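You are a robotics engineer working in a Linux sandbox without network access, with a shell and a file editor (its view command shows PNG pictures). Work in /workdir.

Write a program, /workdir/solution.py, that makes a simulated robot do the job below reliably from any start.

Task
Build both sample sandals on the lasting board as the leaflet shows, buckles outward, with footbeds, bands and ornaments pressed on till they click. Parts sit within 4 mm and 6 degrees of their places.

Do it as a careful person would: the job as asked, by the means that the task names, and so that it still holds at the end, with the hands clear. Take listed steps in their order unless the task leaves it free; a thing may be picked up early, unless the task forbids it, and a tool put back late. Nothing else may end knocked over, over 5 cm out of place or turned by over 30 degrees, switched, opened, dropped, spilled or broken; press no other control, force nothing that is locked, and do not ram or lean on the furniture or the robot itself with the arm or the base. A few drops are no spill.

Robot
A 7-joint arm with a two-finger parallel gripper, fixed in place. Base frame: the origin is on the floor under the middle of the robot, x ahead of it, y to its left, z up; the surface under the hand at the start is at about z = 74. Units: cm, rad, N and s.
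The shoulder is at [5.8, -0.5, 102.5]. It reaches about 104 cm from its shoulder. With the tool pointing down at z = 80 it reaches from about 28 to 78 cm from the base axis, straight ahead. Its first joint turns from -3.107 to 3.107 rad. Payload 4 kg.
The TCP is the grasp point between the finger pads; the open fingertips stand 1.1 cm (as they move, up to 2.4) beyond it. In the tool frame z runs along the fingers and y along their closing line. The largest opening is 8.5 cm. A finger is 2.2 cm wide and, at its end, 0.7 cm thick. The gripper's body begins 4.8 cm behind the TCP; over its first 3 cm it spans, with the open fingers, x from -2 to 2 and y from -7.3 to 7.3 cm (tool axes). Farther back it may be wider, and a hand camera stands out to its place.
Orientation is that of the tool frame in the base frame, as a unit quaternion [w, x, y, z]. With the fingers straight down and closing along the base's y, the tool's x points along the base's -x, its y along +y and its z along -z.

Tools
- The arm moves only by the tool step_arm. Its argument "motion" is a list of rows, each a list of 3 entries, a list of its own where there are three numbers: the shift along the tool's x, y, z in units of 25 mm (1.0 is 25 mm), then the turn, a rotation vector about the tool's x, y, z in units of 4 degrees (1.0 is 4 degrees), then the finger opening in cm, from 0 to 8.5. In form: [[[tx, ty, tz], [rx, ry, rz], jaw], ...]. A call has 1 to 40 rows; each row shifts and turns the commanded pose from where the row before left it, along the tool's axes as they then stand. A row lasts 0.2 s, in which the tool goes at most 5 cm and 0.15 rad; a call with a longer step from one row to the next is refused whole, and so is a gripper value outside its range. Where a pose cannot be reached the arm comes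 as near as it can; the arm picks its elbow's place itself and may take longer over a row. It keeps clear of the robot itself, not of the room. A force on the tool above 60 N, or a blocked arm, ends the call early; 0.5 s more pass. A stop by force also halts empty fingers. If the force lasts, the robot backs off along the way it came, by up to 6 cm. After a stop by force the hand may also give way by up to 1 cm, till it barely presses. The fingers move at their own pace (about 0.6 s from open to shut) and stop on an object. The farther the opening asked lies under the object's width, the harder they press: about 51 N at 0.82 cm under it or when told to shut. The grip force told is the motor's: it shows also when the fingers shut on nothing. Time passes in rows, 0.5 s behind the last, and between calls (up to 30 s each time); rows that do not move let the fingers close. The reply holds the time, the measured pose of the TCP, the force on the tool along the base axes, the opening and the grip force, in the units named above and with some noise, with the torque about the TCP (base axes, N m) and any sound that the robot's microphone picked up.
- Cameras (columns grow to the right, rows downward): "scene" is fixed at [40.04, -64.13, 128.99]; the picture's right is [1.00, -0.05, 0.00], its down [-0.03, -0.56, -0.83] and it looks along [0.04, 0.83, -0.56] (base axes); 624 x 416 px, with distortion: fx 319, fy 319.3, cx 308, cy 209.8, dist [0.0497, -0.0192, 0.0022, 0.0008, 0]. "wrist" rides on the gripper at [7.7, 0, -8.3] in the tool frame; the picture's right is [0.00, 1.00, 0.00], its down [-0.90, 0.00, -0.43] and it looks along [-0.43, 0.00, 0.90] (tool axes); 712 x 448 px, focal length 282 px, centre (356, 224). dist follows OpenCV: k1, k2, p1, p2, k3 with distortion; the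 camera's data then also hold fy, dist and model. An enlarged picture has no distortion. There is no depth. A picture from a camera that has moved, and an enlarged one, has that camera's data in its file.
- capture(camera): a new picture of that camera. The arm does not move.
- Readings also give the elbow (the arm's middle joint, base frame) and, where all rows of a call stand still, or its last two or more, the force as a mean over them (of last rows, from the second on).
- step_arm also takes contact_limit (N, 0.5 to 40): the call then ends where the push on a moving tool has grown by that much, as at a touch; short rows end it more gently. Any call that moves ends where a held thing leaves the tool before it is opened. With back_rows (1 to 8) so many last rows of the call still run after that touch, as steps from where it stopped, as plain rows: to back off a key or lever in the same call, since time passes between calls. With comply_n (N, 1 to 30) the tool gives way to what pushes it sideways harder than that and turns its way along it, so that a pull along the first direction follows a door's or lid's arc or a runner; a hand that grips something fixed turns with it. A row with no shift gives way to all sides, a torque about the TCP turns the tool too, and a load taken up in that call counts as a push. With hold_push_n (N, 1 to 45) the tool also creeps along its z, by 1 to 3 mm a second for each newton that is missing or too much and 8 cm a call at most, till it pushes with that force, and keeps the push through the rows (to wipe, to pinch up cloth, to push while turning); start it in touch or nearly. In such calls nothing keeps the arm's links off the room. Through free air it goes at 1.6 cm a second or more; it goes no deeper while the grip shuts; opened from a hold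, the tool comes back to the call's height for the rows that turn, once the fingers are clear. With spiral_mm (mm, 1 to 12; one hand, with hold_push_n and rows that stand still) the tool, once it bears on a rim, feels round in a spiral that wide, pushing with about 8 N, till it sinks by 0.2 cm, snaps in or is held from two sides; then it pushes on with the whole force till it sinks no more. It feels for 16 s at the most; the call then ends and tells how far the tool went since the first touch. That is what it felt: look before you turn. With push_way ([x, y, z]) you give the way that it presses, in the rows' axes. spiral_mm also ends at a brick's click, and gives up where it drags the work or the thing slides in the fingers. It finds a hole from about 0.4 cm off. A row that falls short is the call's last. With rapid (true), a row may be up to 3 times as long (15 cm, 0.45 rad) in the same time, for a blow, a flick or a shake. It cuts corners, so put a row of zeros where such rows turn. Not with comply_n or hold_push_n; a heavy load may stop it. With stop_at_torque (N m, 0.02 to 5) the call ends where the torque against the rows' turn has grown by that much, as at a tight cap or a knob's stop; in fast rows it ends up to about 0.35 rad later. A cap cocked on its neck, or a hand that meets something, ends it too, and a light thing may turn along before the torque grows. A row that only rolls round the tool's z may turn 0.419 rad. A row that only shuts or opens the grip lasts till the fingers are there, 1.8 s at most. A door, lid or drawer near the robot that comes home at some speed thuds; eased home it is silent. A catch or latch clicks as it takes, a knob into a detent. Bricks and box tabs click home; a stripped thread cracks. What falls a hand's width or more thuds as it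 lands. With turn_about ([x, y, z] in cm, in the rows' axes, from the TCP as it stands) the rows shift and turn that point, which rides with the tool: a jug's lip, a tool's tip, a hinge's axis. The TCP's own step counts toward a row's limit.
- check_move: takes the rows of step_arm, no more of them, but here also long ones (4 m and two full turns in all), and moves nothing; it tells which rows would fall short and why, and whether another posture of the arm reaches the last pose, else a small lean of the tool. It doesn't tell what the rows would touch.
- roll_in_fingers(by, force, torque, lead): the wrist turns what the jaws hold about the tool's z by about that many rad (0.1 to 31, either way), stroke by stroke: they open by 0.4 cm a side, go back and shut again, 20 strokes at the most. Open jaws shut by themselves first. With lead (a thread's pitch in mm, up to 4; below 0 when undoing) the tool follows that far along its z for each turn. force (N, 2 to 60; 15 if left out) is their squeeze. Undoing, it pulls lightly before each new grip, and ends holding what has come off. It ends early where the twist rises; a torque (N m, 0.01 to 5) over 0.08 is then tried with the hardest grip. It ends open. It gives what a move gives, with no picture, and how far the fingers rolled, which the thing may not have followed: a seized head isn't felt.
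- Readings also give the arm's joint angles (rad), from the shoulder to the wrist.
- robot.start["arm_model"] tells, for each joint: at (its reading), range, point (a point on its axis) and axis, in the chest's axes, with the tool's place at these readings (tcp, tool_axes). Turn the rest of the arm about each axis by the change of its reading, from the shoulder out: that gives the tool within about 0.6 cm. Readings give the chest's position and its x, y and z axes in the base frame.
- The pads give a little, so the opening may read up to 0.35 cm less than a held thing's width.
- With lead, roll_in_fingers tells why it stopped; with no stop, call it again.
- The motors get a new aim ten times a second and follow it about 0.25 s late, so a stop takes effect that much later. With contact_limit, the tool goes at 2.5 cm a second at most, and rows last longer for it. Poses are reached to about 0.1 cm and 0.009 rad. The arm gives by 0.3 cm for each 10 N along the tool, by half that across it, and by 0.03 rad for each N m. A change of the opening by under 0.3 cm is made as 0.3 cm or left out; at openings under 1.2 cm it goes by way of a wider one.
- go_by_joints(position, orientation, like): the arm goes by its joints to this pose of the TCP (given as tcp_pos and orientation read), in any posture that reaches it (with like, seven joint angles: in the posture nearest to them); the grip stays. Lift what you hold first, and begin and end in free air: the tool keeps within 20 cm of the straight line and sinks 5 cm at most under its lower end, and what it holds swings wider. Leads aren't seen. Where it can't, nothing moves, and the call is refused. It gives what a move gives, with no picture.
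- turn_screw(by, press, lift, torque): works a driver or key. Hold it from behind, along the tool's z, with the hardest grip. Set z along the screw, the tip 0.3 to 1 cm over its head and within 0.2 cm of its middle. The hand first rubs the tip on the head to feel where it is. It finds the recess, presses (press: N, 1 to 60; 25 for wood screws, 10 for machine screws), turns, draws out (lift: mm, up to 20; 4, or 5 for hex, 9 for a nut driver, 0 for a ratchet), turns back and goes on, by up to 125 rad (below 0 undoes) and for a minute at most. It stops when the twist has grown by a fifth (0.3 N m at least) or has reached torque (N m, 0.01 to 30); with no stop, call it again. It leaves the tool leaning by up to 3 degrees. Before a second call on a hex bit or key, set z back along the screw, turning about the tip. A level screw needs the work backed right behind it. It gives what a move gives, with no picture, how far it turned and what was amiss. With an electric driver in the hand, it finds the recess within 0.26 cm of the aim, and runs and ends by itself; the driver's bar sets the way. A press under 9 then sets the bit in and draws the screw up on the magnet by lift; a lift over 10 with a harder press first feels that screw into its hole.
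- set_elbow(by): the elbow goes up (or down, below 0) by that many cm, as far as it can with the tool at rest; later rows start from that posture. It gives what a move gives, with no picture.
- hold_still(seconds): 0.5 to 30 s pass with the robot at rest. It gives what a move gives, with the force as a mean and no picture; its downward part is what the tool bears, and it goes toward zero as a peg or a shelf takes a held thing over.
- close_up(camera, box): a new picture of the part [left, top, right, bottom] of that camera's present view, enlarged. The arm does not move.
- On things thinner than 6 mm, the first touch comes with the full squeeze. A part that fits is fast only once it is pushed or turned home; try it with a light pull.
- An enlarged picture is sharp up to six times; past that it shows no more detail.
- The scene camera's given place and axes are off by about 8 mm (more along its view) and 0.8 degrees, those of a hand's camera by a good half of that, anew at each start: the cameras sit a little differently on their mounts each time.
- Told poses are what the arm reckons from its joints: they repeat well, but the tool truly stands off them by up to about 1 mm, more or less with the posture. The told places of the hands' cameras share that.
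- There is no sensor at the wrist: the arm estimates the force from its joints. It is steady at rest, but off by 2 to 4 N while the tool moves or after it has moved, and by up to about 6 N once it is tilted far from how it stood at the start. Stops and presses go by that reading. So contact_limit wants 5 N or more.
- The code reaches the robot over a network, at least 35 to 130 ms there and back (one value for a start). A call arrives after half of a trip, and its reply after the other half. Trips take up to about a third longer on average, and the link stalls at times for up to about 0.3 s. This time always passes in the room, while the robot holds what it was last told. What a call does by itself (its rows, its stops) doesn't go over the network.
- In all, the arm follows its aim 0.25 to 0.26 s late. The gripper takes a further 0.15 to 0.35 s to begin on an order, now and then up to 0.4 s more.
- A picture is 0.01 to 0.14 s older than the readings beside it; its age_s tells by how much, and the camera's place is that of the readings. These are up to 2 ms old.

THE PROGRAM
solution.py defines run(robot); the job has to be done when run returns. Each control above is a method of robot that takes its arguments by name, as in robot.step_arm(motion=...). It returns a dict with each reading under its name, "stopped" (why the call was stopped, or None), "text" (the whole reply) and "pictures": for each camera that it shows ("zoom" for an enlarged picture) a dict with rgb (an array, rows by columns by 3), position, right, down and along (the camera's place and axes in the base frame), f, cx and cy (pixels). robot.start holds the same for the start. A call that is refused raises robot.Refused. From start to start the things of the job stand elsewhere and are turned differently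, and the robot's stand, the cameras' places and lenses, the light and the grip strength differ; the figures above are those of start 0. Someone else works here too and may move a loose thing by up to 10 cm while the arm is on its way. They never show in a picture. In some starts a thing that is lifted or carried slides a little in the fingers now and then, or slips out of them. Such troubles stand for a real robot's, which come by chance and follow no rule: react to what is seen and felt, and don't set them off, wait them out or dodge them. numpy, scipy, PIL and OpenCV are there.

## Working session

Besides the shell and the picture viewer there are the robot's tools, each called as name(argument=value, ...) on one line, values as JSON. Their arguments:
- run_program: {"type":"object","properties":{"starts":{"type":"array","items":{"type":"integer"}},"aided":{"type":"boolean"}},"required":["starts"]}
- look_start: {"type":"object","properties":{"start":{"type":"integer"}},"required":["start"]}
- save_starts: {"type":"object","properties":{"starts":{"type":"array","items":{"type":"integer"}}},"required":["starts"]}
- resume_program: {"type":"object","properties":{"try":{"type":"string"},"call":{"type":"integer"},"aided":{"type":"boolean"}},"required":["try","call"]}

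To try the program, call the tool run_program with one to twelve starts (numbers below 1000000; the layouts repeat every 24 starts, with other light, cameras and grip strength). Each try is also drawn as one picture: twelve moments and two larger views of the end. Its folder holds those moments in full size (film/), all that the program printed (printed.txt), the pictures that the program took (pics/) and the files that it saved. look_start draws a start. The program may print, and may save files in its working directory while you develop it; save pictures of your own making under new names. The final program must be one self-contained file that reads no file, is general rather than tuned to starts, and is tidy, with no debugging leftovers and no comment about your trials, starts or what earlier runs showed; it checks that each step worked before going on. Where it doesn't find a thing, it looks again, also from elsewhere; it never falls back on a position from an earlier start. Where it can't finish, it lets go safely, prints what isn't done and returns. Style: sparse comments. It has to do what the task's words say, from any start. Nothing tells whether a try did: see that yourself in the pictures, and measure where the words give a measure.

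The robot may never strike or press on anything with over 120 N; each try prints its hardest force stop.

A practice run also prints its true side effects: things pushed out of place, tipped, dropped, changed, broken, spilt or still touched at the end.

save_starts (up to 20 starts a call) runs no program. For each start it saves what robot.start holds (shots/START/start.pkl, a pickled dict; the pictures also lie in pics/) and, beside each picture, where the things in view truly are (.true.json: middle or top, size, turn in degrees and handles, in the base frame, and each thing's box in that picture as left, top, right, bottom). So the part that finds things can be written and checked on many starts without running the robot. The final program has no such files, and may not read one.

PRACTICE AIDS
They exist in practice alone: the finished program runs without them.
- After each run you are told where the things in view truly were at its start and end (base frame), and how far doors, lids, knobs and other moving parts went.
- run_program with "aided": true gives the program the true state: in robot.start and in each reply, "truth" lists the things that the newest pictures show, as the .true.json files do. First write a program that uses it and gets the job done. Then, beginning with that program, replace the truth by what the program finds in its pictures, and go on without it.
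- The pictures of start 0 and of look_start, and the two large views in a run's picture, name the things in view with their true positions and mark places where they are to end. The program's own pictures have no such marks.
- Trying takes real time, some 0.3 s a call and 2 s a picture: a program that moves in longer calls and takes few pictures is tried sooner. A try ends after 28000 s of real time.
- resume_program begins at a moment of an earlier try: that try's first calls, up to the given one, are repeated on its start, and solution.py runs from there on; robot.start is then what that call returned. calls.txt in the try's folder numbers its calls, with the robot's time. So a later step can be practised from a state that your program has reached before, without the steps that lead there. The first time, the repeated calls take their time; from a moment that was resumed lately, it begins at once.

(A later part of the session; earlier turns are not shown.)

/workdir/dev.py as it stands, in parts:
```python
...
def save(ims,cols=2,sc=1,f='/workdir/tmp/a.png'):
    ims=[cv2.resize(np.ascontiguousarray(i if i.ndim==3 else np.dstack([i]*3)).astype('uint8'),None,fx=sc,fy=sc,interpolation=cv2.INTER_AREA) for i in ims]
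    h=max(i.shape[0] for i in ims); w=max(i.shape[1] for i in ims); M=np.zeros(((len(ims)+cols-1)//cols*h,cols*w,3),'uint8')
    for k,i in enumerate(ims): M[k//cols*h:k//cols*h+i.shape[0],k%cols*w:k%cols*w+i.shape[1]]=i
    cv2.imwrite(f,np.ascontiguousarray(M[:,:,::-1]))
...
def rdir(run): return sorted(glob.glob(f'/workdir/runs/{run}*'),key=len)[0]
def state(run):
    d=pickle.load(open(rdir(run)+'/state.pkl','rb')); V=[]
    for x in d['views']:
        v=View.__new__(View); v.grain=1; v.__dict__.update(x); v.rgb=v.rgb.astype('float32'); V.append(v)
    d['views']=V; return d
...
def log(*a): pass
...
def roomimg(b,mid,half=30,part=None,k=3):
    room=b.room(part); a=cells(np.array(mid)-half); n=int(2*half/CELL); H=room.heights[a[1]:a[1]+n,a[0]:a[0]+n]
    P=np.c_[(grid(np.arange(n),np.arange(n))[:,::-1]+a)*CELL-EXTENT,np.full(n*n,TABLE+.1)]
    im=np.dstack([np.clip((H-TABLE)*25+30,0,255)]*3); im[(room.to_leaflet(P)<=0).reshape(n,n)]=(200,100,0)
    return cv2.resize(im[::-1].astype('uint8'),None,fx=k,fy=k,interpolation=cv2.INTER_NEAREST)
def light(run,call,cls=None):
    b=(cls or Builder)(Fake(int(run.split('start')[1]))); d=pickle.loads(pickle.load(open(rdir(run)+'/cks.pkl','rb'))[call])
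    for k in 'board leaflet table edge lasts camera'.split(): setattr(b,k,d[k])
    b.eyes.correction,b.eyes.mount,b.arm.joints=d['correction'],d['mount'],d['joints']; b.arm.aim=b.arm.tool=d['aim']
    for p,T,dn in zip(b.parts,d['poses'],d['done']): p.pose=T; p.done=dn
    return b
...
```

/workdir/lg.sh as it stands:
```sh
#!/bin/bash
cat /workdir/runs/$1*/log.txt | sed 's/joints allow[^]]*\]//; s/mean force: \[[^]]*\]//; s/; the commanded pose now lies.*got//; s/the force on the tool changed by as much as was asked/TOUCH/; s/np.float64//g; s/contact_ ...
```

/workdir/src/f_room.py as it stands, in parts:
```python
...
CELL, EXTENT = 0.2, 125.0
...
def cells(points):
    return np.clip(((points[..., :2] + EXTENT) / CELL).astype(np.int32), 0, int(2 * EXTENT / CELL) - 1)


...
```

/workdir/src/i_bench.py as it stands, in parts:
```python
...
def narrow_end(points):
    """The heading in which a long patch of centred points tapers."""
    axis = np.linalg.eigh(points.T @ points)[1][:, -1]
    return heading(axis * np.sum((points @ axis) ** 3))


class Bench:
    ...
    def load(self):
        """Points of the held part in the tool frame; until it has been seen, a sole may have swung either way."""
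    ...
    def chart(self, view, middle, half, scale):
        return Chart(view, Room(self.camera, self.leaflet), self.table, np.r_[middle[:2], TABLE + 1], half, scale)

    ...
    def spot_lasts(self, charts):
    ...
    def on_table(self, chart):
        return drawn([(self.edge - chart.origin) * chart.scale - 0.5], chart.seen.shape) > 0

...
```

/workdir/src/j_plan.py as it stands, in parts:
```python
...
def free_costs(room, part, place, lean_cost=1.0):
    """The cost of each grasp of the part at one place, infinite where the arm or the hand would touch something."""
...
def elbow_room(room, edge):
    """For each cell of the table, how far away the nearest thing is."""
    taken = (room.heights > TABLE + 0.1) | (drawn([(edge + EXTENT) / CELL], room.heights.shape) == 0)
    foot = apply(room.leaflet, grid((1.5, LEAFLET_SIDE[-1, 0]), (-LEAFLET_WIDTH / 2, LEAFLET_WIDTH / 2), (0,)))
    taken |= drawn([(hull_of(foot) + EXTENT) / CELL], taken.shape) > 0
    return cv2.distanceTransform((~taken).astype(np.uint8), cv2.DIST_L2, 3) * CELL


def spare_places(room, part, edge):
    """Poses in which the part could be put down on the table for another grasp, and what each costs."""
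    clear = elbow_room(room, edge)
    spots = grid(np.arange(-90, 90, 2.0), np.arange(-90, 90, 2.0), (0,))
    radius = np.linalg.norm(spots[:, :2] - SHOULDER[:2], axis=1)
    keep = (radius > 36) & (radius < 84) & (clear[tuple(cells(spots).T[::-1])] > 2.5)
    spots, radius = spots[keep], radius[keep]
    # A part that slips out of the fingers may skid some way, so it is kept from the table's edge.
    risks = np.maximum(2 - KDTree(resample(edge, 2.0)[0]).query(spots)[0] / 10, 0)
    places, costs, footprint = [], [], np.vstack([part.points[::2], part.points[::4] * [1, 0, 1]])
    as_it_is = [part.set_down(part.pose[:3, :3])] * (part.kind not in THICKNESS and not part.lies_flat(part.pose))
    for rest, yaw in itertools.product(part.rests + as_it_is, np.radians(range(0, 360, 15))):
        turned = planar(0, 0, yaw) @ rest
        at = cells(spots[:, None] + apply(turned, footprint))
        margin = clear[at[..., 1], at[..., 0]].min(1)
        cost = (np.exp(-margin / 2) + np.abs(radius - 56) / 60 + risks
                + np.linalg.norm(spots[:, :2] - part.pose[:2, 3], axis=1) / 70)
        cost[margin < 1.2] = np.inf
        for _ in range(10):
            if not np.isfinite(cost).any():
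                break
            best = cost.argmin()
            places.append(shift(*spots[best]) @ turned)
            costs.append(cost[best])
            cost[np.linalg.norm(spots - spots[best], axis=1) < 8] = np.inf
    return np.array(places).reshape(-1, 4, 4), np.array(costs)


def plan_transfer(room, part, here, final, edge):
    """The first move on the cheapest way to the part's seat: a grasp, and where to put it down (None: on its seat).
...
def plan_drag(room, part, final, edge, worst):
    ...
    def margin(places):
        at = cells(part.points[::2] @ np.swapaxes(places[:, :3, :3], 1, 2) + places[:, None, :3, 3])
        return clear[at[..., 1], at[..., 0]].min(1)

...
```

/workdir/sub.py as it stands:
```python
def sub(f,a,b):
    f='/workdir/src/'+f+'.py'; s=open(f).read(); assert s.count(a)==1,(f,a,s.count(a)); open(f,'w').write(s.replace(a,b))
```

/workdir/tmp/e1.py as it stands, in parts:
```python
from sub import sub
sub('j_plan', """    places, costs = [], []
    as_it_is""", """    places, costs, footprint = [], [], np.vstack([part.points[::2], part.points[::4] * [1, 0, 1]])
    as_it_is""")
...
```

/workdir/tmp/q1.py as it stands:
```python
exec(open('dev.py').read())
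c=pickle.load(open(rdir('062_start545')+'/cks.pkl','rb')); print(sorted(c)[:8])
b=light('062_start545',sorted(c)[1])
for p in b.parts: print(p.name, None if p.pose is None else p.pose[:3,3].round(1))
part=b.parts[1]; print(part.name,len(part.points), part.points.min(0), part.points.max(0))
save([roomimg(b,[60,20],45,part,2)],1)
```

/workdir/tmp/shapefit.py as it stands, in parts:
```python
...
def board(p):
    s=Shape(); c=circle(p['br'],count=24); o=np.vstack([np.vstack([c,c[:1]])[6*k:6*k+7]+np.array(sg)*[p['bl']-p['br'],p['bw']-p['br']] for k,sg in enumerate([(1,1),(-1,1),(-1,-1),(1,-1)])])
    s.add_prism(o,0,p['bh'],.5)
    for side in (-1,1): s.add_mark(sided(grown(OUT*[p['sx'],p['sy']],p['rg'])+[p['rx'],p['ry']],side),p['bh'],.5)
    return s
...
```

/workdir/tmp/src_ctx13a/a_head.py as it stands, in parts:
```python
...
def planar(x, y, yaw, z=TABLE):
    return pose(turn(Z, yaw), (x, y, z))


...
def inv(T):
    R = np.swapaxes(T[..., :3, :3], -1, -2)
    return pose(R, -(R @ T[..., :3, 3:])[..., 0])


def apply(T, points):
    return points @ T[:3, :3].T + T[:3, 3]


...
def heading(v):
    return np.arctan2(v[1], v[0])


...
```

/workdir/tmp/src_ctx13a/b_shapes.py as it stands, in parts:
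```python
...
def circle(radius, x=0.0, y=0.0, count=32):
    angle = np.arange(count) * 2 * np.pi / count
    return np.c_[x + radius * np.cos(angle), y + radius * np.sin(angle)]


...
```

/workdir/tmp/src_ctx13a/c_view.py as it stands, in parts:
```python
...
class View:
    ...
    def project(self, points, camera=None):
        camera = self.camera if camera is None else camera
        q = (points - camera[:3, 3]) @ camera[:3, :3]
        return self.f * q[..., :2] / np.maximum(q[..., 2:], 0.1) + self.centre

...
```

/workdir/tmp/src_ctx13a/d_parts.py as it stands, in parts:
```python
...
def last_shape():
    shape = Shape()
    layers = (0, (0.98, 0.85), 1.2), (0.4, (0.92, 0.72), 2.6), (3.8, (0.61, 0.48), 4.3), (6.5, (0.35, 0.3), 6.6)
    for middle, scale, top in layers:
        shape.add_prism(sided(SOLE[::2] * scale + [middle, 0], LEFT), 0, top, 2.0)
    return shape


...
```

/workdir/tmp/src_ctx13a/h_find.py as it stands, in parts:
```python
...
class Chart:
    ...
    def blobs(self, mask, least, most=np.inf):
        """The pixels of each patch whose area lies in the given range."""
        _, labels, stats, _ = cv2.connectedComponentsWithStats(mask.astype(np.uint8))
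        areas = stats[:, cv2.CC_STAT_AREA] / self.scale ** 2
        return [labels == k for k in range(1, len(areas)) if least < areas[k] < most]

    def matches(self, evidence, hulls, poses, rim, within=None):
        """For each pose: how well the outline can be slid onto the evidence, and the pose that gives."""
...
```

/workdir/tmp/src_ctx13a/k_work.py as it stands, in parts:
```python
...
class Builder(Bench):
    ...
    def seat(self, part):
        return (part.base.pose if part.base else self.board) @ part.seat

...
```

```bash
cd /workdir && cat >> tmp/q1.py <<'EOF'
room=b.room(part); clear=elbow_room(room,b.edge)
T=planar(62,6,np.radians(165)); fp=np.vstack([part.points[::2], part.points[::4] * [1, 0, 1]])
P=apply(T,fp); m=clear[tuple(cells(P).T[::-1])]; print(m.min(), P[m.argmin()])
print(np.sort(part.points[::4,0]).round(1))
im=roomimg(b,[60,10],20,part,4)
a=cells(np.array([60,10])-20)
for p in P: 
    q=((p[:2]+EXTENT)/CELL-a)*4; cv2.circle(im,(int(q[0]),int(im.shape[0]-q[1])),2,(255,0,0),-1)
save([im],1)
EOF
python3 tmp/q1.py | tail -5; grep -n "class Part" -A75 src/d_parts.py
```

```text
right flower [51.  24.4 74. ]
right outsole 145 [-10.99  -3.69   0.  ] [11.    3.78  2.2 ]
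1.7190001 [55.207 10.709 74.   ]
[-11.  -11.  -10.3 -10.3  -9.5  -9.5  -7.8  -7.8  -5.6  -5.6  -5.3  -5.3  -5.   -5.   -4.7  -4.7  -1.   -1.   -0.   -0.    1.4   7.5   7.5   7.7   7.7   7.8
   7.8   7.8   7.8   8.1   8.1   9.9   9.9  10.3  10.3  11.   11. ]
186:class Part:
187-    """A part of one sandal: its shape, how it rests and is held, where it is, and where it belongs on its base."""
188-
189-    def __init__(self, kind, side, base):
190-        self.kind, self.side, self.base = kind, side, base
191-        self.name = f"{'left' if side == LEFT else 'right'} {kind}"
192-        self.pose, self.done, self.clicked, self.upset = None, False, False, False
193-        self.picks = self.presses = self.shoves = self.vain_searches = 0
194-        self.clicks = kind not in ('outsole', 'midsole')
195-        self.rests, turns = [np.eye(4)], 1
196-        if kind in THICKNESS:
197-            self.shape, grasps = sole_shape(kind, side), sole_grasps(kind, side)
198-            self.seat = shift(z=THICKNESS[base.kind]) if base else shift(0, side * SANDAL_Y, BOARD_TOP - RECESS)
199-            self.depth = PEG_TOP - sum(THICKNESS[below.kind] for below in self.bases()) if base else RECESS
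200-            self.top = np.array([1.4, 0, THICKNESS[kind]])
201-        elif kind in BANDS:
202-            self.shape, grasps = band_shape(kind), [*band_grasps(kind), *wall_grasps(kind)]
203-            x, y, _, height, _ = BANDS[kind]
204-            self.seat = planar(x, side * y, np.pi * (side == LEFT), THICKNESS['footbed'] - SLOT_DEPTH)
205-            self.depth, self.top = SLOT_DEPTH, (height + WALL / 2) * Z
206-            turns = 1 if kind == 'buckle band' else 2
207-            self.rests += [lying(kind, 1), lying(kind, -1)][:3 - turns]
208-        else:
209-            self.shape, grasps = ornament_shape(kind), ornament_grasps(kind)
210-            self.seat, self.depth, self.top = shift(*base.top), STUD, Z
211-            turns = 8 if kind == 'flower' else 24
212-            self.rests += [self.set_down(turn(Y, -np.pi / 2) @ turn(Z, np.pi / 8 * (kind == 'flower')))]
213-        self.symmetries = pose(turn(Z, np.arange(turns) * 2 * np.pi / turns))
214-        self.grasps, self.widths, self.costs = map(np.array, zip(*grasps))
215-        self.twins = KDTree(self.grasps.reshape(-1, 16)).query(
216-            (self.symmetries[:, None] @ self.grasps).reshape(turns, -1, 16))[1]
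217-        self.points = np.vstack([self.top, *(ring for hull in self.shape.hulls for ring in hull)])
218-        self.size = np.ptp(self.points, axis=0).max()
219-
220-    def set_down(self, R):
221-        """The pose with the axes R in which it stands on the origin."""
222-        points = self.shape.points @ R.T
223-        return pose(R, -np.r_[points[:, :2].mean(0), points[:, 2].min()])
224-
225-    def lies_flat(self, T):
226-        return T[2, 2] > 0.99 or self.kind in BANDS and abs(T[2, 0]) > 0.99
227-
228-    def bases(self):
229-        return [self.base, *self.base.bases()] if self.base else []
230-
231-
232-def make_parts():
233-    """All parts, in the order in which the leaflet puts them on."""
234-    parts = {}
235-    order = [('outsole', None), ('midsole', 'outsole'), ('footbed', 'midsole'), ('instep band', 'footbed'),
236-             ('buckle band', 'footbed'), ('toe band', 'footbed'), *ORNAMENTS.items()]
237-    for (kind, base), side in itertools.product(order, (LEFT, RIGHT)):
238-        parts[kind, side] = Part(kind, side, parts.get((base, side)))
239-    return list(parts.values())
```

View /workdir/tmp/a.png

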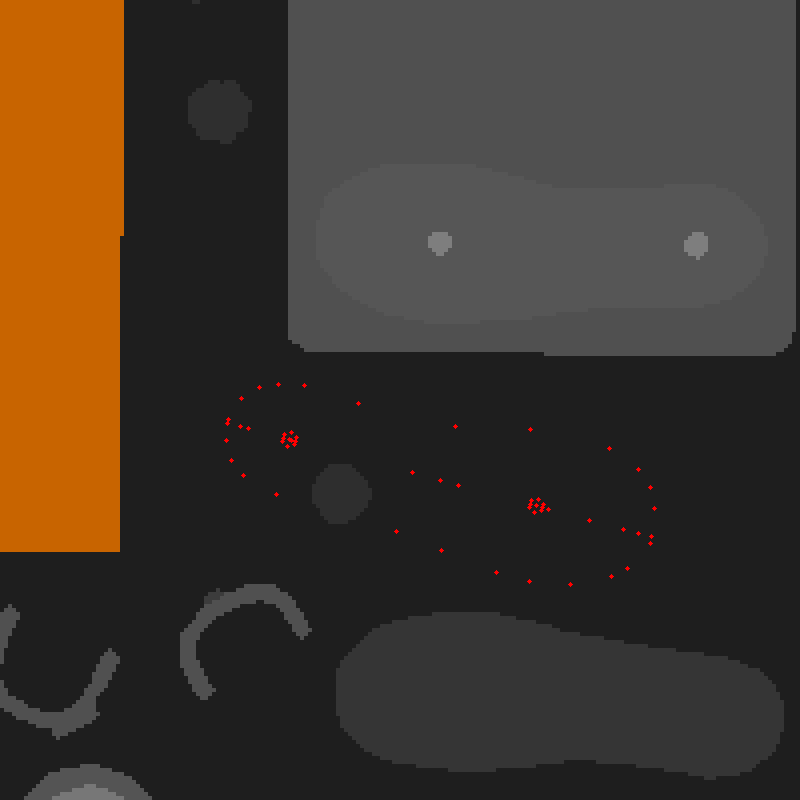

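```bash
cd /workdir && cat > tmp/e4.py <<'EOF'
from sub import sub
sub('j_plan', """    places, costs, footprint = [], [], np.vstack([part.points[::2], part.points[::4] * [1, 0, 1]])
""", """    places, costs = [], []
""")
sub('j_plan', "apply(turned, footprint))", "apply(turned, part.bulk))")
sub('j_plan', "at = cells(part.points[::2] @ np.swapaxes", "at = cells(part.bulk @ np.swapaxes")
sub('d_parts', """        self.size = np.ptp(self.points, axis=0).max()
""", """        self.size = np.ptp(self.points, axis=0).max()
        filled = np.vstack([self.shape.points, self.shape.points * [1, 0, 1]])
        self.bulk = filled[np.unique(np.round(filled / 1.2), axis=0, return_index=True)[1]]
""")
EOF
python3 tmp/e4.py; cat > tmp/q2.py <<'EOF'
exec(open('dev.py').read())
c=pickle.load(open(rdir('062_start545')+'/cks.pkl','rb'))
b=light('062_start545',sorted(c)[1])
for p in b.parts[::2]: print(p.name,len(p.points),len(p.shape.points),len(p.bulk), KDTree(p.bulk).query(p.shape.points)[0].max().round(2))
part=b.parts[1]; room=b.room(part)
final = free_costs(room, part, b.seat(part), 2.0)[part.twins].min(0); here = free_costs(room, part, part.pose)
t=time.time(); g,place=plan_transfer(room,part,here,final,b.edge); print(place[:2,3],np.degrees(heading(place[:,0])),time.time()-t)
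EOF
python3 tmp/q2.py; for s in 540 544 551; do n=$(grep -n TROUBLE runs/062_start$s/log.txt | head -1 | cut -d: -f1); echo == $s; sed -n "$((n-13)),$((n+1))p" runs/062_start$s/log.txt | sed 's/joints allow.*//' | cut -c1-210; done
```

```text
left outsole 145 574 129 1.06
left midsole 97 444 126 1.14
left footbed 97 576 140 1.14
left instep band 197 825 58 1.05
left buckle band 221 816 57 0.99
left toe band 197 732 58 1.06
left concho 65 362 18 0.66
left flower 193 728 18 0.86
[72.  6.] 180.0 0.0660703182220459
== 540
[99] view 30
[99] inspect [0.03 0.06 0.08 | 0.0 -0.0 0.0] 0.93
[99] miss 0.07 0.08 False
[99] CHECKPOINT left midsole
[99] advance right midsole (63.78,-3.88,74.00 y85.5 t0.0) direct 0.26 here 0.13 final 0.13
[99] pick [2.6  0.18 2.19] width 5.59 lean 0.0
[100]     step_arm 3  [64.49, 17.63, 85.3] F [0.7, 1.8, 0.2] gap 7.04 0.1  mean force: [0.7, 1.78, 0.17] 
[100]     swing [0.32, 0.69, -0.04, 1.59, 0.27, 0.52, -0.52] -> [-0.06, 0.9, -0.0, 1.17, -0.0, 1.07, -0.05] [66.4, -3.9, 82.7]
[102] view 31
[102] sight (63.78,-3.88,74.00 y85.5 t0.0) (63.78,-3.85,74.01 y85.4 t0.0) 0.99
[103]     step_arm 1  [66.36, -3.86, 81.72] F [1.4, -0.3, 0.8] gap 7.04 0.0  
[104]     step_arm 14 {'contact_limit': 6} [66.44, -3.85, 76.58] F [-0.3, 0.0, 2.5] gap 7.04 0.1 stopped in row 14: the force on the tool changed by as much as was asked; the commanded pose now lies on the row'
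[105]     step_arm 1 {'contact_limit': 6} [66.49, -3.78, 76.55] F [0.5, 1.7, 8.0] gap 7.08 2.0  
[105] TROUBLE the fingers came down on something
[106]     step_arm 2  [66.38, -3.92, 79.13] F [-1.0, -0.6, -0.6] gap 7.04 0.0  
== 544
[71] inspect [-0.00 -0.07 -0.09 | -0.1 0.0 0.2] 0.85
[71] miss 0.1 0.1 False
[71] CHECKPOINT left outsole
[71] advance right outsole (69.58,46.01,74.00 y-87.2 t0.0) direct inf here 0.7 final 0.48
[71] pick [2.62 0.16 2.39] width 5.59 lean 14.0
[72]     step_arm 3  [64.65, 22.56, 84.6] F [0.5, 0.2, -1.7] gap 7.06 0.0  mean force: [0.55, 0.26, -1.68] 
[72]     swing [0.36, 0.94, -0.01, 1.01, 0.01, 1.2, -0.34] -> [0.71, 1.2, 0.0, 0.52, 0.16, 1.23, -0.73] [67.0, 45.7, 82.9]
[74] view 27
[74] sight (69.58,46.01,74.00 y-87.2 t0.0) (69.42,46.03,74.00 y-86.9 t0.0) 0.9
[75]     step_arm 1  [66.85, 45.73, 81.93] F [0.7, -0.1, -0.4] gap 7.06 0.1  
[76]     step_arm 14 {'contact_limit': 6} [66.76, 45.72, 76.36] F [1.5, -0.4, -0.1] gap 7.06 0.1  
[77]     step_arm 3  [66.92, 45.72, 76.78] F [1.8, -1.3, 2.1] gap 4.68 0.9  mean force: [1.43, -1.27, 1.61] 
[78]     step_arm 3  [66.71, 45.74, 76.4] F [0.3, 0.1, -2.5] gap 7.1 0.0  mean force: [0.94, -0.21, -1.03] 
[78] TROUBLE the fingers missed it
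[79]     step_arm 2  [66.76, 45.75, 79.46] F [0.6, -0.1, -1.5] gap 7.1 0.2  
== 551
[42]     step_arm 3  [32.4, 47.19, 92.55] F [1.3, -0.7, 0.8] gap 7.05 0.1  mean force: [1.38, -0.71, 0.77] 
[42]     swing [0.96, 0.72, -0.03, 1.22, -0.13, 1.3, 2.2] -> [0.01, 0.88, 0.0, 1.22, -0.0, 1.05, 0.06] [65.6, 0.4, 82.7]
[44] view 19
[44] sight (62.96,0.51,74.00 y91.9 t0.0) (62.91,0.52,74.00 y92.0 t0.0) 0.89
[45]     step_arm 1  [65.56, 0.33, 81.78] F [-0.1, 1.2, -0.1] gap 7.05 0.0  
[46]     step_arm 14 {'contact_limit': 6} [65.56, 0.4, 76.23] F [-0.6, 1.6, 1.4] gap 6.99 0.0  
[47]     step_arm 3  [65.59, 0.42, 76.36] F [0.3, 2.5, 2.4] gap 5.01 15.0  mean force: [-0.21, 1.78, 1.96] 
[48]     step_arm 5  [65.52, 0.4, 82.73] F [-0.1, 0.6, -1.4] gap 4.95 15.2  
[48] hover [ 0.2 -7.5 -8. ]
[48]     swing [0.0, 0.88, 0.0, 1.22, 0.0, 1.04, 0.06] -> [0.08, 0.82, 0.0, 1.16, 0.0, 1.16, 0.06] [65.3, 5.0, 87.7]
[49]     swing [0.08, 0.82, -0.01, 1.16, 0.02, 1.17, 0.05] -> [0.33, 0.9, 0.0, 1.05, 0.0, 1.19, -0.3] [64.7, 20.2, 86.1]
[51] view 20
[51] in hand 12 [-0.75 0.01 -0.35 | -0.2 24.6 0.0] 0.75
[51] TROUBLE it cannot be put on as it is held
[52]     step_arm 2  [64.68, 20.13, 89.09] F [0.2, 0.1, -3.0] gap 4.95 15.4  
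```

```bash
cd /workdir && cat > tmp/l3.py <<'EOF'
exec(open('dev.py').read())
ims=[]
for run in ('062_start548','062_start551','062_start542','062_start544'):
    d=state(run); v=d['views'][8]; sh=last_shape()
    im=np.ascontiguousarray(np.clip(v.rgb,0,255).astype('uint8'))
    for T in d['lasts']:
        for low,high in sh.hulls:
            cv2.polylines(im,[np.round(v.project(apply(T,high))).astype(np.int32)],True,(255,0,255),1)
    ims.append(im)
save(ims,2)
EOF
python3 tmp/l3.py
```

```text
(no output)
```

View /workdir/tmp/a.png

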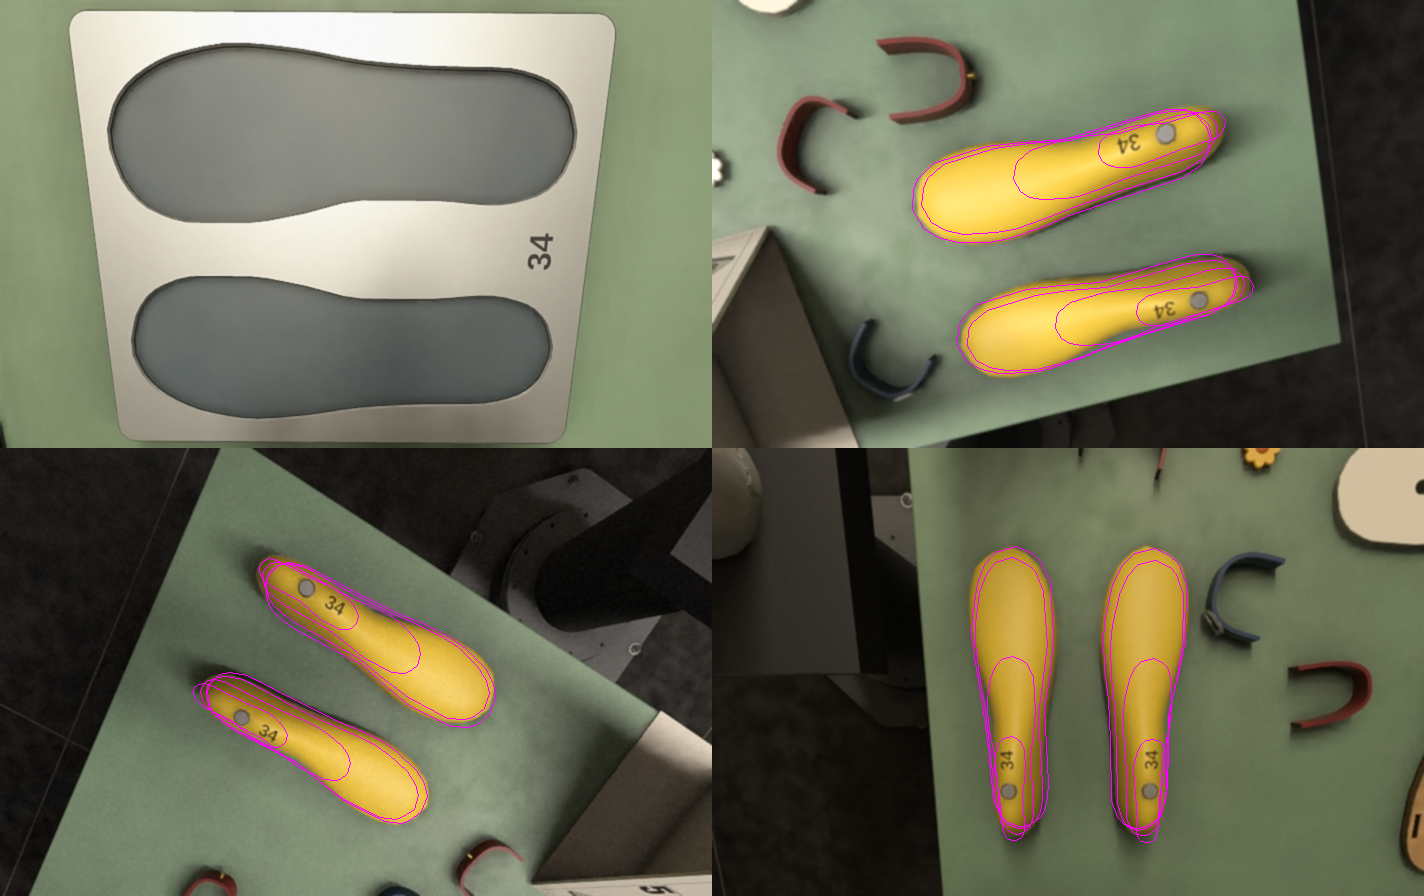

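```bash
cd /workdir && sed -n 212,226p runs/062_start545/log.txt | sed 's/joints allow.*//' | cut -c1-210; echo; grep -n -E "advance right midsole|sight" runs/062_start540/log.txt | sed -n 4,8p | cut -c1-200; grep -n -E "advance right outsole" runs/062_start544/log.txt | cut -c1-200; grep -n "def sole_grasps" -A25 src/d_parts.py; grep -n "def fingertip(" -A6 src/*.py; sed -i "s/for run in (.*/for run,k in (('062_start548',9),('062_start548',3),('062_start548',4)):/; s/\['views'\]\[8\]/['views'][k]/" tmp/l3.py; python3 tmp/l3.py; head -30 runs/062_start548/log.txt | grep -v swing | cut -c1-100
```

```text
[158] advance right outsole (72.70,40.60,74.12 y-90.6 t2.2) direct inf here 0.75 final 0.66
[158] pick [2.62 0.16 2.39] width 5.59 lean 14.0
[159]     step_arm 3  [74.48, -11.57, 103.92] F [-0.8, 1.5, -1.4] gap 7.04 0.2  mean force: [-0.89, 1.47, -1.28] 
[159]     swing [0.04, 0.91, -0.01, 0.58, 0.52, 1.54, -1.35] -> [0.64, 1.22, 0.0, 0.48, 0.19, 1.28, -0.72] [70.1, 40.6, 83.0]
[161] view 53
[161] sight (72.70,40.60,74.12 y-90.6 t2.2) (72.75,40.56,74.12 y-90.7 t2.2) 0.94
[162]     step_arm 1  [70.08, 40.53, 81.93] F [-0.8, 1.6, -1.4] gap 7.04 0.2  
[163]     step_arm 14 {'contact_limit': 6} [70.17, 40.57, 76.51] F [-0.6, 1.4, -0.8] gap 7.04 0.0  
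[164]     step_arm 3  [70.21, 40.56, 76.67] F [-0.3, 1.2, 1.0] gap 4.64 0.5  mean force: [-0.75, 1.01, 0.44] 
[165]     step_arm 3  [70.16, 40.58, 76.52] F [-0.7, 1.3, -1.2] gap 7.04 0.0  mean force: [-0.73, 1.21, -0.75] 
[165] TROUBLE the fingers missed it
[166]     step_arm 2  [70.16, 40.58, 79.58] F [0.0, 0.9, -1.3] gap 7.04 0.0  
[166] CHECKPOINT right outsole
[167]     step_arm 3  [70.15, 40.58, 79.57] F [0.1, 1.0, -1.2] gap 8.53 0.0  mean force: [0.19, 0.98, -1.11] 
[167]     swing [0.64, 1.25, -0.0, 0.52, 0.2, 1.22, -0.73] -> [0.96, 0.73, 0.0, 0.97, 0.51, 1.28, -1.33] [54.8, 44.6, 102.8]

151:[99] advance right midsole (63.78,-3.88,74.00 y85.5 t0.0) direct 0.26 here 0.13 final 0.13
156:[102] sight (63.78,-3.88,74.00 y85.5 t0.0) (63.78,-3.85,74.01 y85.4 t0.0) 0.99
181:[119] advance right midsole (68.92,-3.95,74.08 y85.7 t0.8) direct 0.58 here 0.29 final 0.17
186:[122] sight (68.92,-3.95,74.08 y85.7 t0.8) (68.93,-3.94,74.08 y85.7 t0.8) 0.97
217:[141] sight (66.31,-22.21,74.00 y-117.8 t0.0) (66.20,-22.08,74.01 y-117.9 t0.0) 0.8
99:[71] advance right outsole (69.58,46.01,74.00 y-87.2 t0.0) direct inf here 0.7 final 0.48
130:[92] advance right outsole (76.59,45.35,74.07 y-92.1 t0.1) direct inf here 1.01 final 0.48
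151:[107] advance right outsole (74.00,8.00,74.00 y-105.0 t0.0) direct 0.96 here 0.48 final 0.48
137:def sole_grasps(kind, side):
138-    points = resample(sided(SOLE, side), 0.1)[0]
139-    for x, lean in itertools.product((2.6, 4.6, -5.4, 7.4), np.radians(range(-56, 57, 7))):
140-        near = points[np.abs(points[:, 0] - x) < 0.8]
141-        lines = [np.polyfit(near[near[:, 1] * s > 0, 0] - x, near[near[:, 1] * s > 0, 1], 1) for s in (-1, 1)]
142-        slope, y = np.mean(lines, 0)
143-        dx, dz = pinch_point(lean)
144-        for grasp, width in finger_grasps(x + dx, 0.14 + dz, lean, slope, y, lines[1][1] - lines[0][1]):
145-            # The soft outsole droops and turns when it is held far from its middle.
146-            yield grasp, width, (0.3 if kind == 'outsole' else 0.08) * abs(x - 1) + lean ** 2
147-
148-
149-def band_grasps(kind):
150-    _, _, half, _, breadth = BANDS[kind]
151-    for lean in np.radians(range(-178, 179, 4)):
152-        if abs(lean) > 1.1 and round(np.degrees(lean)) % 12 not in (2, 10):
153-            continue
154-        dx, dz = pinch_point(lean)
155-        z = SLOT_DEPTH + 0.25 + dz if abs(lean) < 1.1 else 1.45
156-        short = np.sign(lean) * (0.16 - breadth / 2 + 1.1 * abs(np.cos(lean)))
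157-        for x in [dx] * int(abs(lean) < 0.9) + [short] * int(abs(lean) > 0.45):
158-            for grasp, width in finger_grasps(x, z, lean, 0, 0, 2 * half + WALL):
159-                yield grasp, width, 0.4 * abs(x - dx) * (abs(lean) < 1.1)
160-
161-
162-def wall_grasps(kind):
src/c_view.py:5:def fingertip(gap):
src/c_view.py-6-    """How far the fingertips stand beyond the TCP."""
src/c_view.py-7-    return np.sqrt(5.7 ** 2 - (gap / 2 - 0.54) ** 2) - 3.23
src/c_view.py-8-
src/c_view.py-9-
src/c_view.py-10-def hand_boxes(gap):
src/c_view.py-11-    """Middles and half sizes of fingers, links and palm, in the tool frame."""
[1]     step_arm 2  [43.25, -17.7, 110.03] F [1.8, -0.6, -1.1] gap 8.52 0.2  joints allow a turn abo
[3] view 0
[5] view 1
[7] view 2
[9] view 3
[11] view 4
[11] leaflet (41.31,27.33,74.00 y90.9 t0.0) 1.0
[13] view 5
[15] view 6
[17] view 7
[19] view 8
[21] view 9
[23] view 10
[23] leaflet (41.19,27.51,74.00 y91.2 t0.0) 0.75
[26] view 11
[28] view 12
```

View /workdir/tmp/a.png

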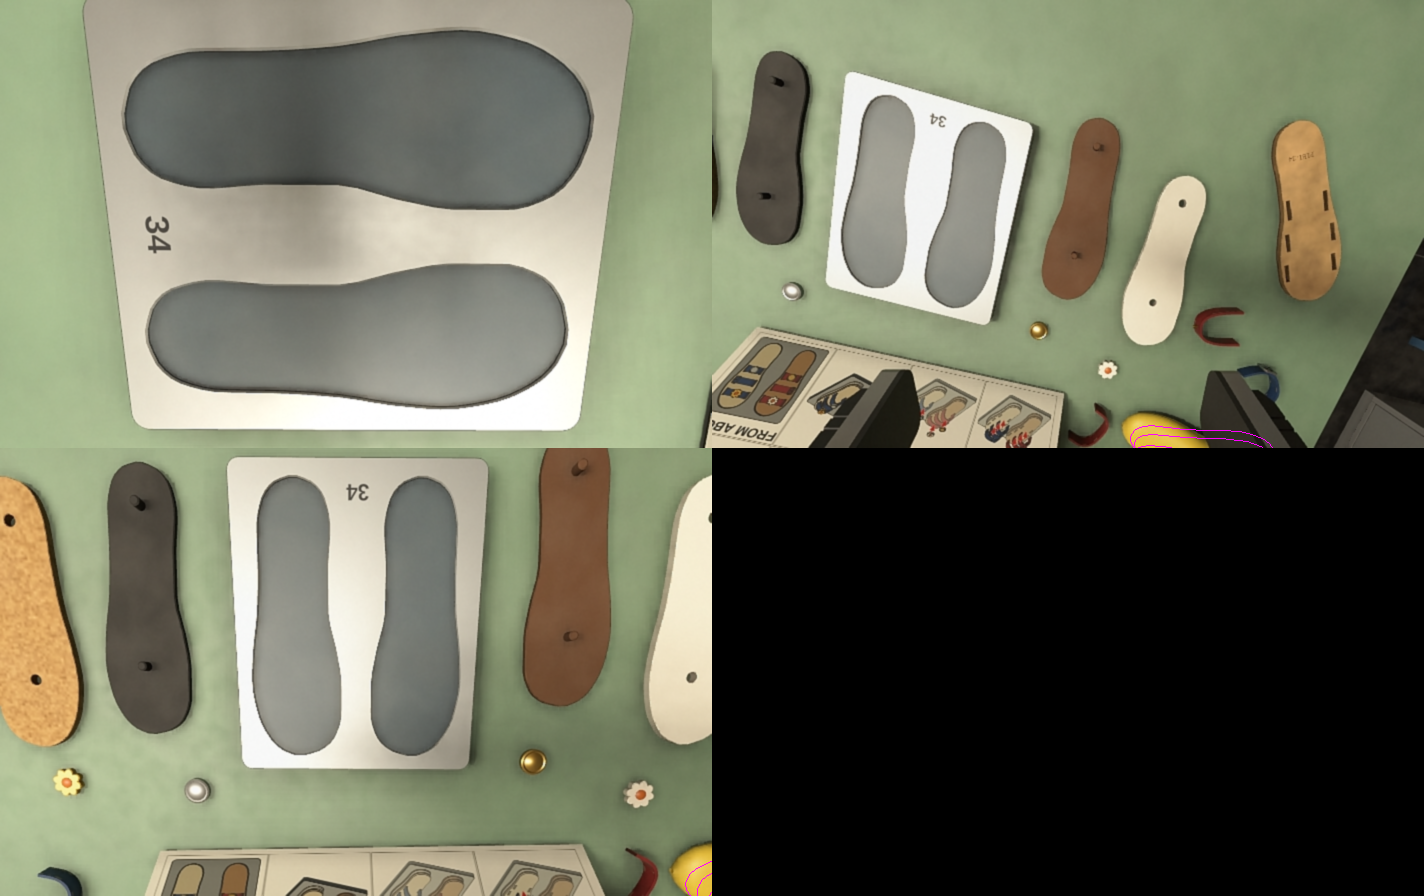

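```bash
cd /workdir && sed -i "s/for run,k in (.*/for run,k in (('062_start548',11),('062_start548',5)):/" tmp/l3.py; python3 tmp/l3.py
```

```text
(no output)
```

View /workdir/tmp/a.png

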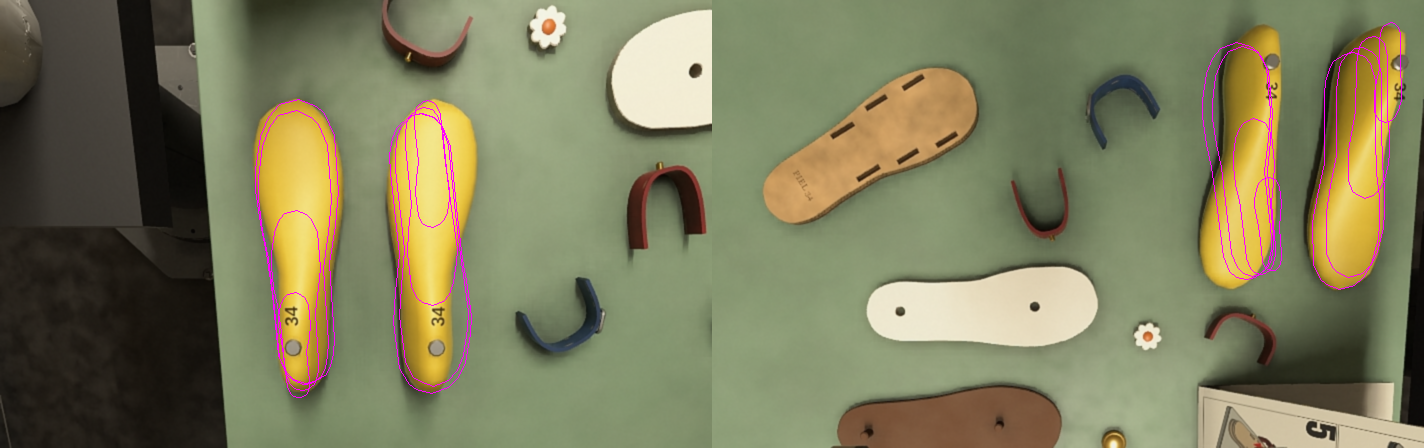

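```bash
cd /workdir && cat > tmp/l4.py <<'EOF'
exec(open('dev.py').read())
for r in sorted(glob.glob('runs/062*')):
    run=r[5:]; d=state(run); c=pickle.load(open(r+'/cks.pkl','rb')); b=light(run,min(c))
    k=[i for i,l in enumerate(open(r+'/log.txt').read().split('\n')) if 'leaflet' in l][-1]
    n=int([l for l in open(r+'/log.txt').read().split('\n')[k:] if ' view ' in l][0].split()[-1])
    v=d['views'][n]; mid=np.mean([l[:3,3] for l in b.lasts],0); chart=b.chart(v,mid,40,3)
    yellow = chart.seen & (chart.colours[..., 2] < -0.75) & (chart.colours[..., 1] > 0) & b.on_table(chart)
    loose = chart.seen & (chart.colours[..., 2] < -0.45) & ~chart.bare & b.on_table(chart)
    out=[]
    for blob in chart.blobs(yellow,30):
        from scipy.ndimage import binary_fill_holes
        res=[]
        for m in (blob,binary_fill_holes(blob)):
            middle=chart.points[m].mean(0); h=narrow_end(chart.points[m]-middle)
            right=abs((h-heading(b.board[:,0])+np.pi/2+np.pi)%(2*np.pi)-np.pi)<1
            h0=h if right else h+np.pi
            s=[chart.matches(m,b.last_shape.hulls,[planar(*middle[:2],h0+f+y) for y in np.radians(range(-18,19,6))],1.0)[0][0] for f in (0,np.pi)]
            res.append((int(m.sum()/9),bool(right),np.round(s,2).tolist()))
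        out.append(res)
    print(run,out)
    if '548' in run: save([yellow*255,loose*255,np.clip(128+chart.colours[...,2]*80,0,255)],3,2)
EOF
python3 tmp/l4.py
```

```text
062_start540 [[(101, True, [0.9, 0.83]), (104, True, [0.92, 0.85])], [(96, True, [0.89, 0.8]), (103, True, [0.93, 0.84])]]
062_start541 [[(101, True, [0.9, 0.83]), (104, True, [0.92, 0.85])], [(96, True, [0.89, 0.79]), (103, True, [0.93, 0.83])]]
062_start542 [[(94, True, [0.88, 0.8]), (102, True, [0.92, 0.84])], [(95, True, [0.88, 0.8]), (104, True, [0.93, 0.84])]]
062_start543 [[(98, True, [0.89, 0.82]), (104, True, [0.92, 0.84])], [(94, True, [0.87, 0.78]), (104, True, [0.93, 0.84])]]
062_start544 [[(97, True, [0.9, 0.81]), (103, True, [0.92, 0.85])], [(95, True, [0.88, 0.79]), (104, True, [0.93, 0.84])]]
062_start545 [[(101, True, [0.91, 0.83]), (105, True, [0.92, 0.84])], [(98, True, [0.9, 0.8]), (104, True, [0.92, 0.84])]]
062_start546 [[(97, True, [0.89, 0.81]), (103, True, [0.93, 0.84])], [(94, True, [0.88, 0.79]), (104, True, [0.93, 0.84])]]
062_start547 [[(99, True, [0.9, 0.81]), (104, True, [0.91, 0.85])], [(94, True, [0.88, 0.79]), (104, True, [0.93, 0.84])]]
062_start548 [[(81, True, [0.79, 0.7]), (104, True, [0.91, 0.84])], [(66, False, [0.7, 0.62]), (103, True, [0.93, 0.83])]]
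062_start550 [[(95, True, [0.88, 0.79]), (104, True, [0.92, 0.84])], [(89, True, [0.85, 0.75]), (103, True, [0.92, 0.84])]]
062_start551 [[(95, True, [0.88, 0.79]), (104, True, [0.92, 0.84])], [(90, True, [0.86, 0.76]), (103, True, [0.93, 0.83])]]
062_start575 [[(102, True, [0.91, 0.83]), (104, True, [0.91, 0.84])], [(97, True, [0.9, 0.8]), (103, True, [0.92, 0.83])]]
```

View /workdir/tmp/a.png

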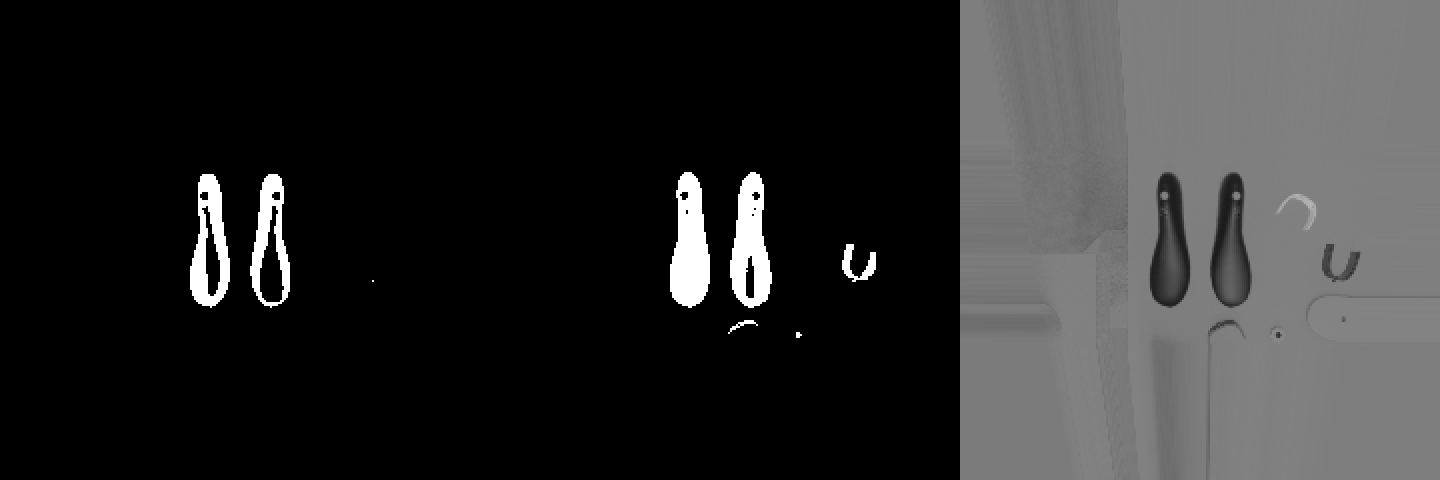

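```bash
cd /workdir && head -22 src/a_head.py && cat > tmp/e5.py <<'EOF'
from sub import sub
sub('i_bench', '''def narrow_end(points):
    """The heading in which a long patch of centred points tapers."""
    axis = np.linalg.eigh(points.T @ points)[1][:, -1]
    return heading(axis * np.sum((points @ axis) ** 3))


''', '')
sub('i_bench', """            for blob in chart.blobs(yellow, 30):
                middle = chart.points[blob].mean(0)
                poses = [planar(*middle[:2], narrow_end(chart.points[blob] - middle) + yaw)
                         for yaw in np.radians(range(-18, 19, 6))]
""", """            for blob in chart.blobs(binary_fill_holes(yellow), 30):
                middle, along = chart.points[blob].mean(0), np.linalg.eigh(np.cov(chart.points[blob].T))[1][:, -1]
                poses = [planar(*middle[:2], heading(way) + yaw)
                         for way in (along, -along) for yaw in np.radians(range(-18, 19, 6))]
""")
sub('a_head', "from scipy.optimize", "from scipy.ndimage import binary_fill_holes\nfrom scipy.optimize")
EOF
python3 tmp/e5.py; cat > tmp/l5.py <<'EOF'
exec(open('dev.py').read())
for r in sorted(glob.glob('runs/062*')):
    run=r[5:]; d=state(run); c=pickle.load(open(r+'/cks.pkl','rb')); b=light(run,min(c))
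    L=open(r+'/log.txt').read().split('\n'); k=[i for i,l in enumerate(L) if 'leaflet' in l][-1]
    n=int([l for l in L[k:] if ' view ' in l][0].split()[-1]); mid=np.mean([l[:3,3] for l in b.lasts],0)
    b.lasts=[]; b.spot_lasts([b.chart(v,b.board[:3,3],80,3) for v in d['views'][n-7:n-4]])
    f=lambda: [(*(inv(b.board)@T)[:2,3].round(0).tolist(),round(np.degrees(heading((inv(b.board)@T)[:,0])))) for T in b.lasts]
    a=f(); b.spot_lasts([b.chart(d['views'][n],mid,40,3)]); print(run,a,f())
EOF
python3 tmp/l5.py
```

```text
"""Builds the two sample sandals on the lasting board. Units: cm, rad, N."""
import contextlib
import copy
import functools
import itertools

import cv2
import numpy as np
from scipy.optimize import least_squares
from scipy.sparse.csgraph import dijkstra
from scipy.spatial import KDTree
from scipy.spatial.transform import Rotation

X, Y, Z = np.eye(3)
TABLE = 74.0


def turn(axis, angle):
    vectors = np.multiply.outer(angle, axis)
    return Rotation.from_rotvec(vectors.reshape(-1, 3)).as_matrix().reshape(np.shape(angle) + (3, 3))


062_start540 [(-23.0, -43.0, -94), (-33.0, -43.0, -89)] [(-23.0, -43.0, -90), (-33.0, -43.0, -90)]
062_start541 [(-23.0, -43.0, -88), (-33.0, -44.0, -89)] [(-23.0, -43.0, -90), (-33.0, -43.0, -90)]
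062_start542 [(-23.0, -43.0, -94), (-32.0, -42.0, -89)] [(-23.0, -43.0, -90), (-33.0, -43.0, -90)]
062_start543 [(-33.0, -43.0, -89), (-23.0, -43.0, -89)] [(-23.0, -43.0, -90), (-33.0, -43.0, -90)]
062_start544 [(-34.0, -43.0, -90), (-24.0, -43.0, -89)] [(-23.0, -43.0, -90), (-33.0, -43.0, -90)]
062_start545 [(-23.0, -43.0, -88), (-33.0, -43.0, -89)] [(-23.0, -43.0, -90), (-33.0, -43.0, -90)]
062_start546 [(-24.0, -43.0, -89), (-33.0, -43.0, -89)] [(-23.0, -43.0, -90), (-33.0, -43.0, -90)]
062_start547 [(-34.0, -43.0, -90), (-24.0, -43.0, -89)] [(-23.0, -43.0, -90), (-33.0, -43.0, -90)]
062_start548 [(-23.0, -43.0, -89), (-34.0, -43.0, -90)] [(-23.0, -43.0, -90), (-33.0, -43.0, -90)]
062_start550 [(-23.0, -43.0, -94), (-33.0, -43.0, -88)] [(-23.0, -43.0, -90), (-33.0, -43.0, -90)]
062_start551 [(-24.0, -43.0, -89), (-34.0, -43.0, -90)] [(-23.0, -43.0, -90), (-33.0, -43.0, -90)]
062_start575 [(-23.0, -43.0, -88), (-33.0, -44.0, -89)] [(-23.0, -43.0, -90), (-33.0, -43.0, -90)]
```

```bash
cd /workdir && cat final.sh && ./final.sh && awk 'length>120{print FILENAME": "FNR}' solution.py; (python3 -m pyflakes solution.py 2>/dev/null || echo "no pyflakes"); grep -n -E "DEV|log\(|checkpoint|open\(|pickle|truth" solution.py; grep -n "#" solution.py | grep -v -- "-------"; cp solution.py tmp/final_ctx13a.py; cp -r src tmp/src_ctx13b
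```

```text
#!/bin/bash
# final build: no dev lines
cd /workdir; cat src/*.py | python3 -c "
import sys,re
for l in sys.stdin:
    m=re.match(r'(\\s*).*#DEV ?(.*)\\n',l)
    if not m: sys.stdout.write(l)
    elif m[2]: print(m[1]+m[2])
" > solution.py; python3 -c "import ast;ast.parse(open('/workdir/solution.py').read())"; wc -l solution.py; grep -c DEV solution.py
2330 solution.py
0
no pyflakes
1016:    log = np.log(rgb + 6 * grain ** 0.7)
368:# Board and soles: x towards the heel, y towards the right sandal. Bands: x along the sole, z from the feet up.
384:# Place on the right footbed (x, y), half width, height and breadth.
509:            # The soft outsole droops and turns when it is held far from its middle.
539:    # A flower is held by one petal on each side, or by two.
543:        # When it stands on its edge, the fingers have to keep short of the far side.
614:GIVE = np.array([0.02, 0.02, 0.06])  # cm for each N
941:        # What lies in deep shadow drowns in the grain of a single picture.
944:        # The arm steers by its own reading of the TCP, but the picture tells its axes more finely.
999:# Colours are (lightness, greenness, blueness) on a log scale, less those of the table.
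1008:PALE = 0.4  # lighter things may be overexposed and show no colour
1074:        self.readings += [self.colours, self.colours * (1, 0.75, 0.7)]  # dim colours come out deeper
1203:    # In hard light a band tints its own shadow.
1280:    # Some of the candidates keep to the ways in which the part rests on a level surface.
1338:                # Each view sees it a little elsewhere.
1342:                # The soles have one outline; only their pegs, holes and slots tell them apart.
1514:        # So far they may have been partly hidden, and so be taken the wrong way round.
1747:    # A part that slips out of the fingers may skid some way, so it is kept from the table's edge.
2041:        # If it has to be picked up again, other grasps get their turn.
2166:            # Seen at a slant, the outline tells only roughly where along the sole the slots lie.
2204:            # It may only have given way in the fingers.
```

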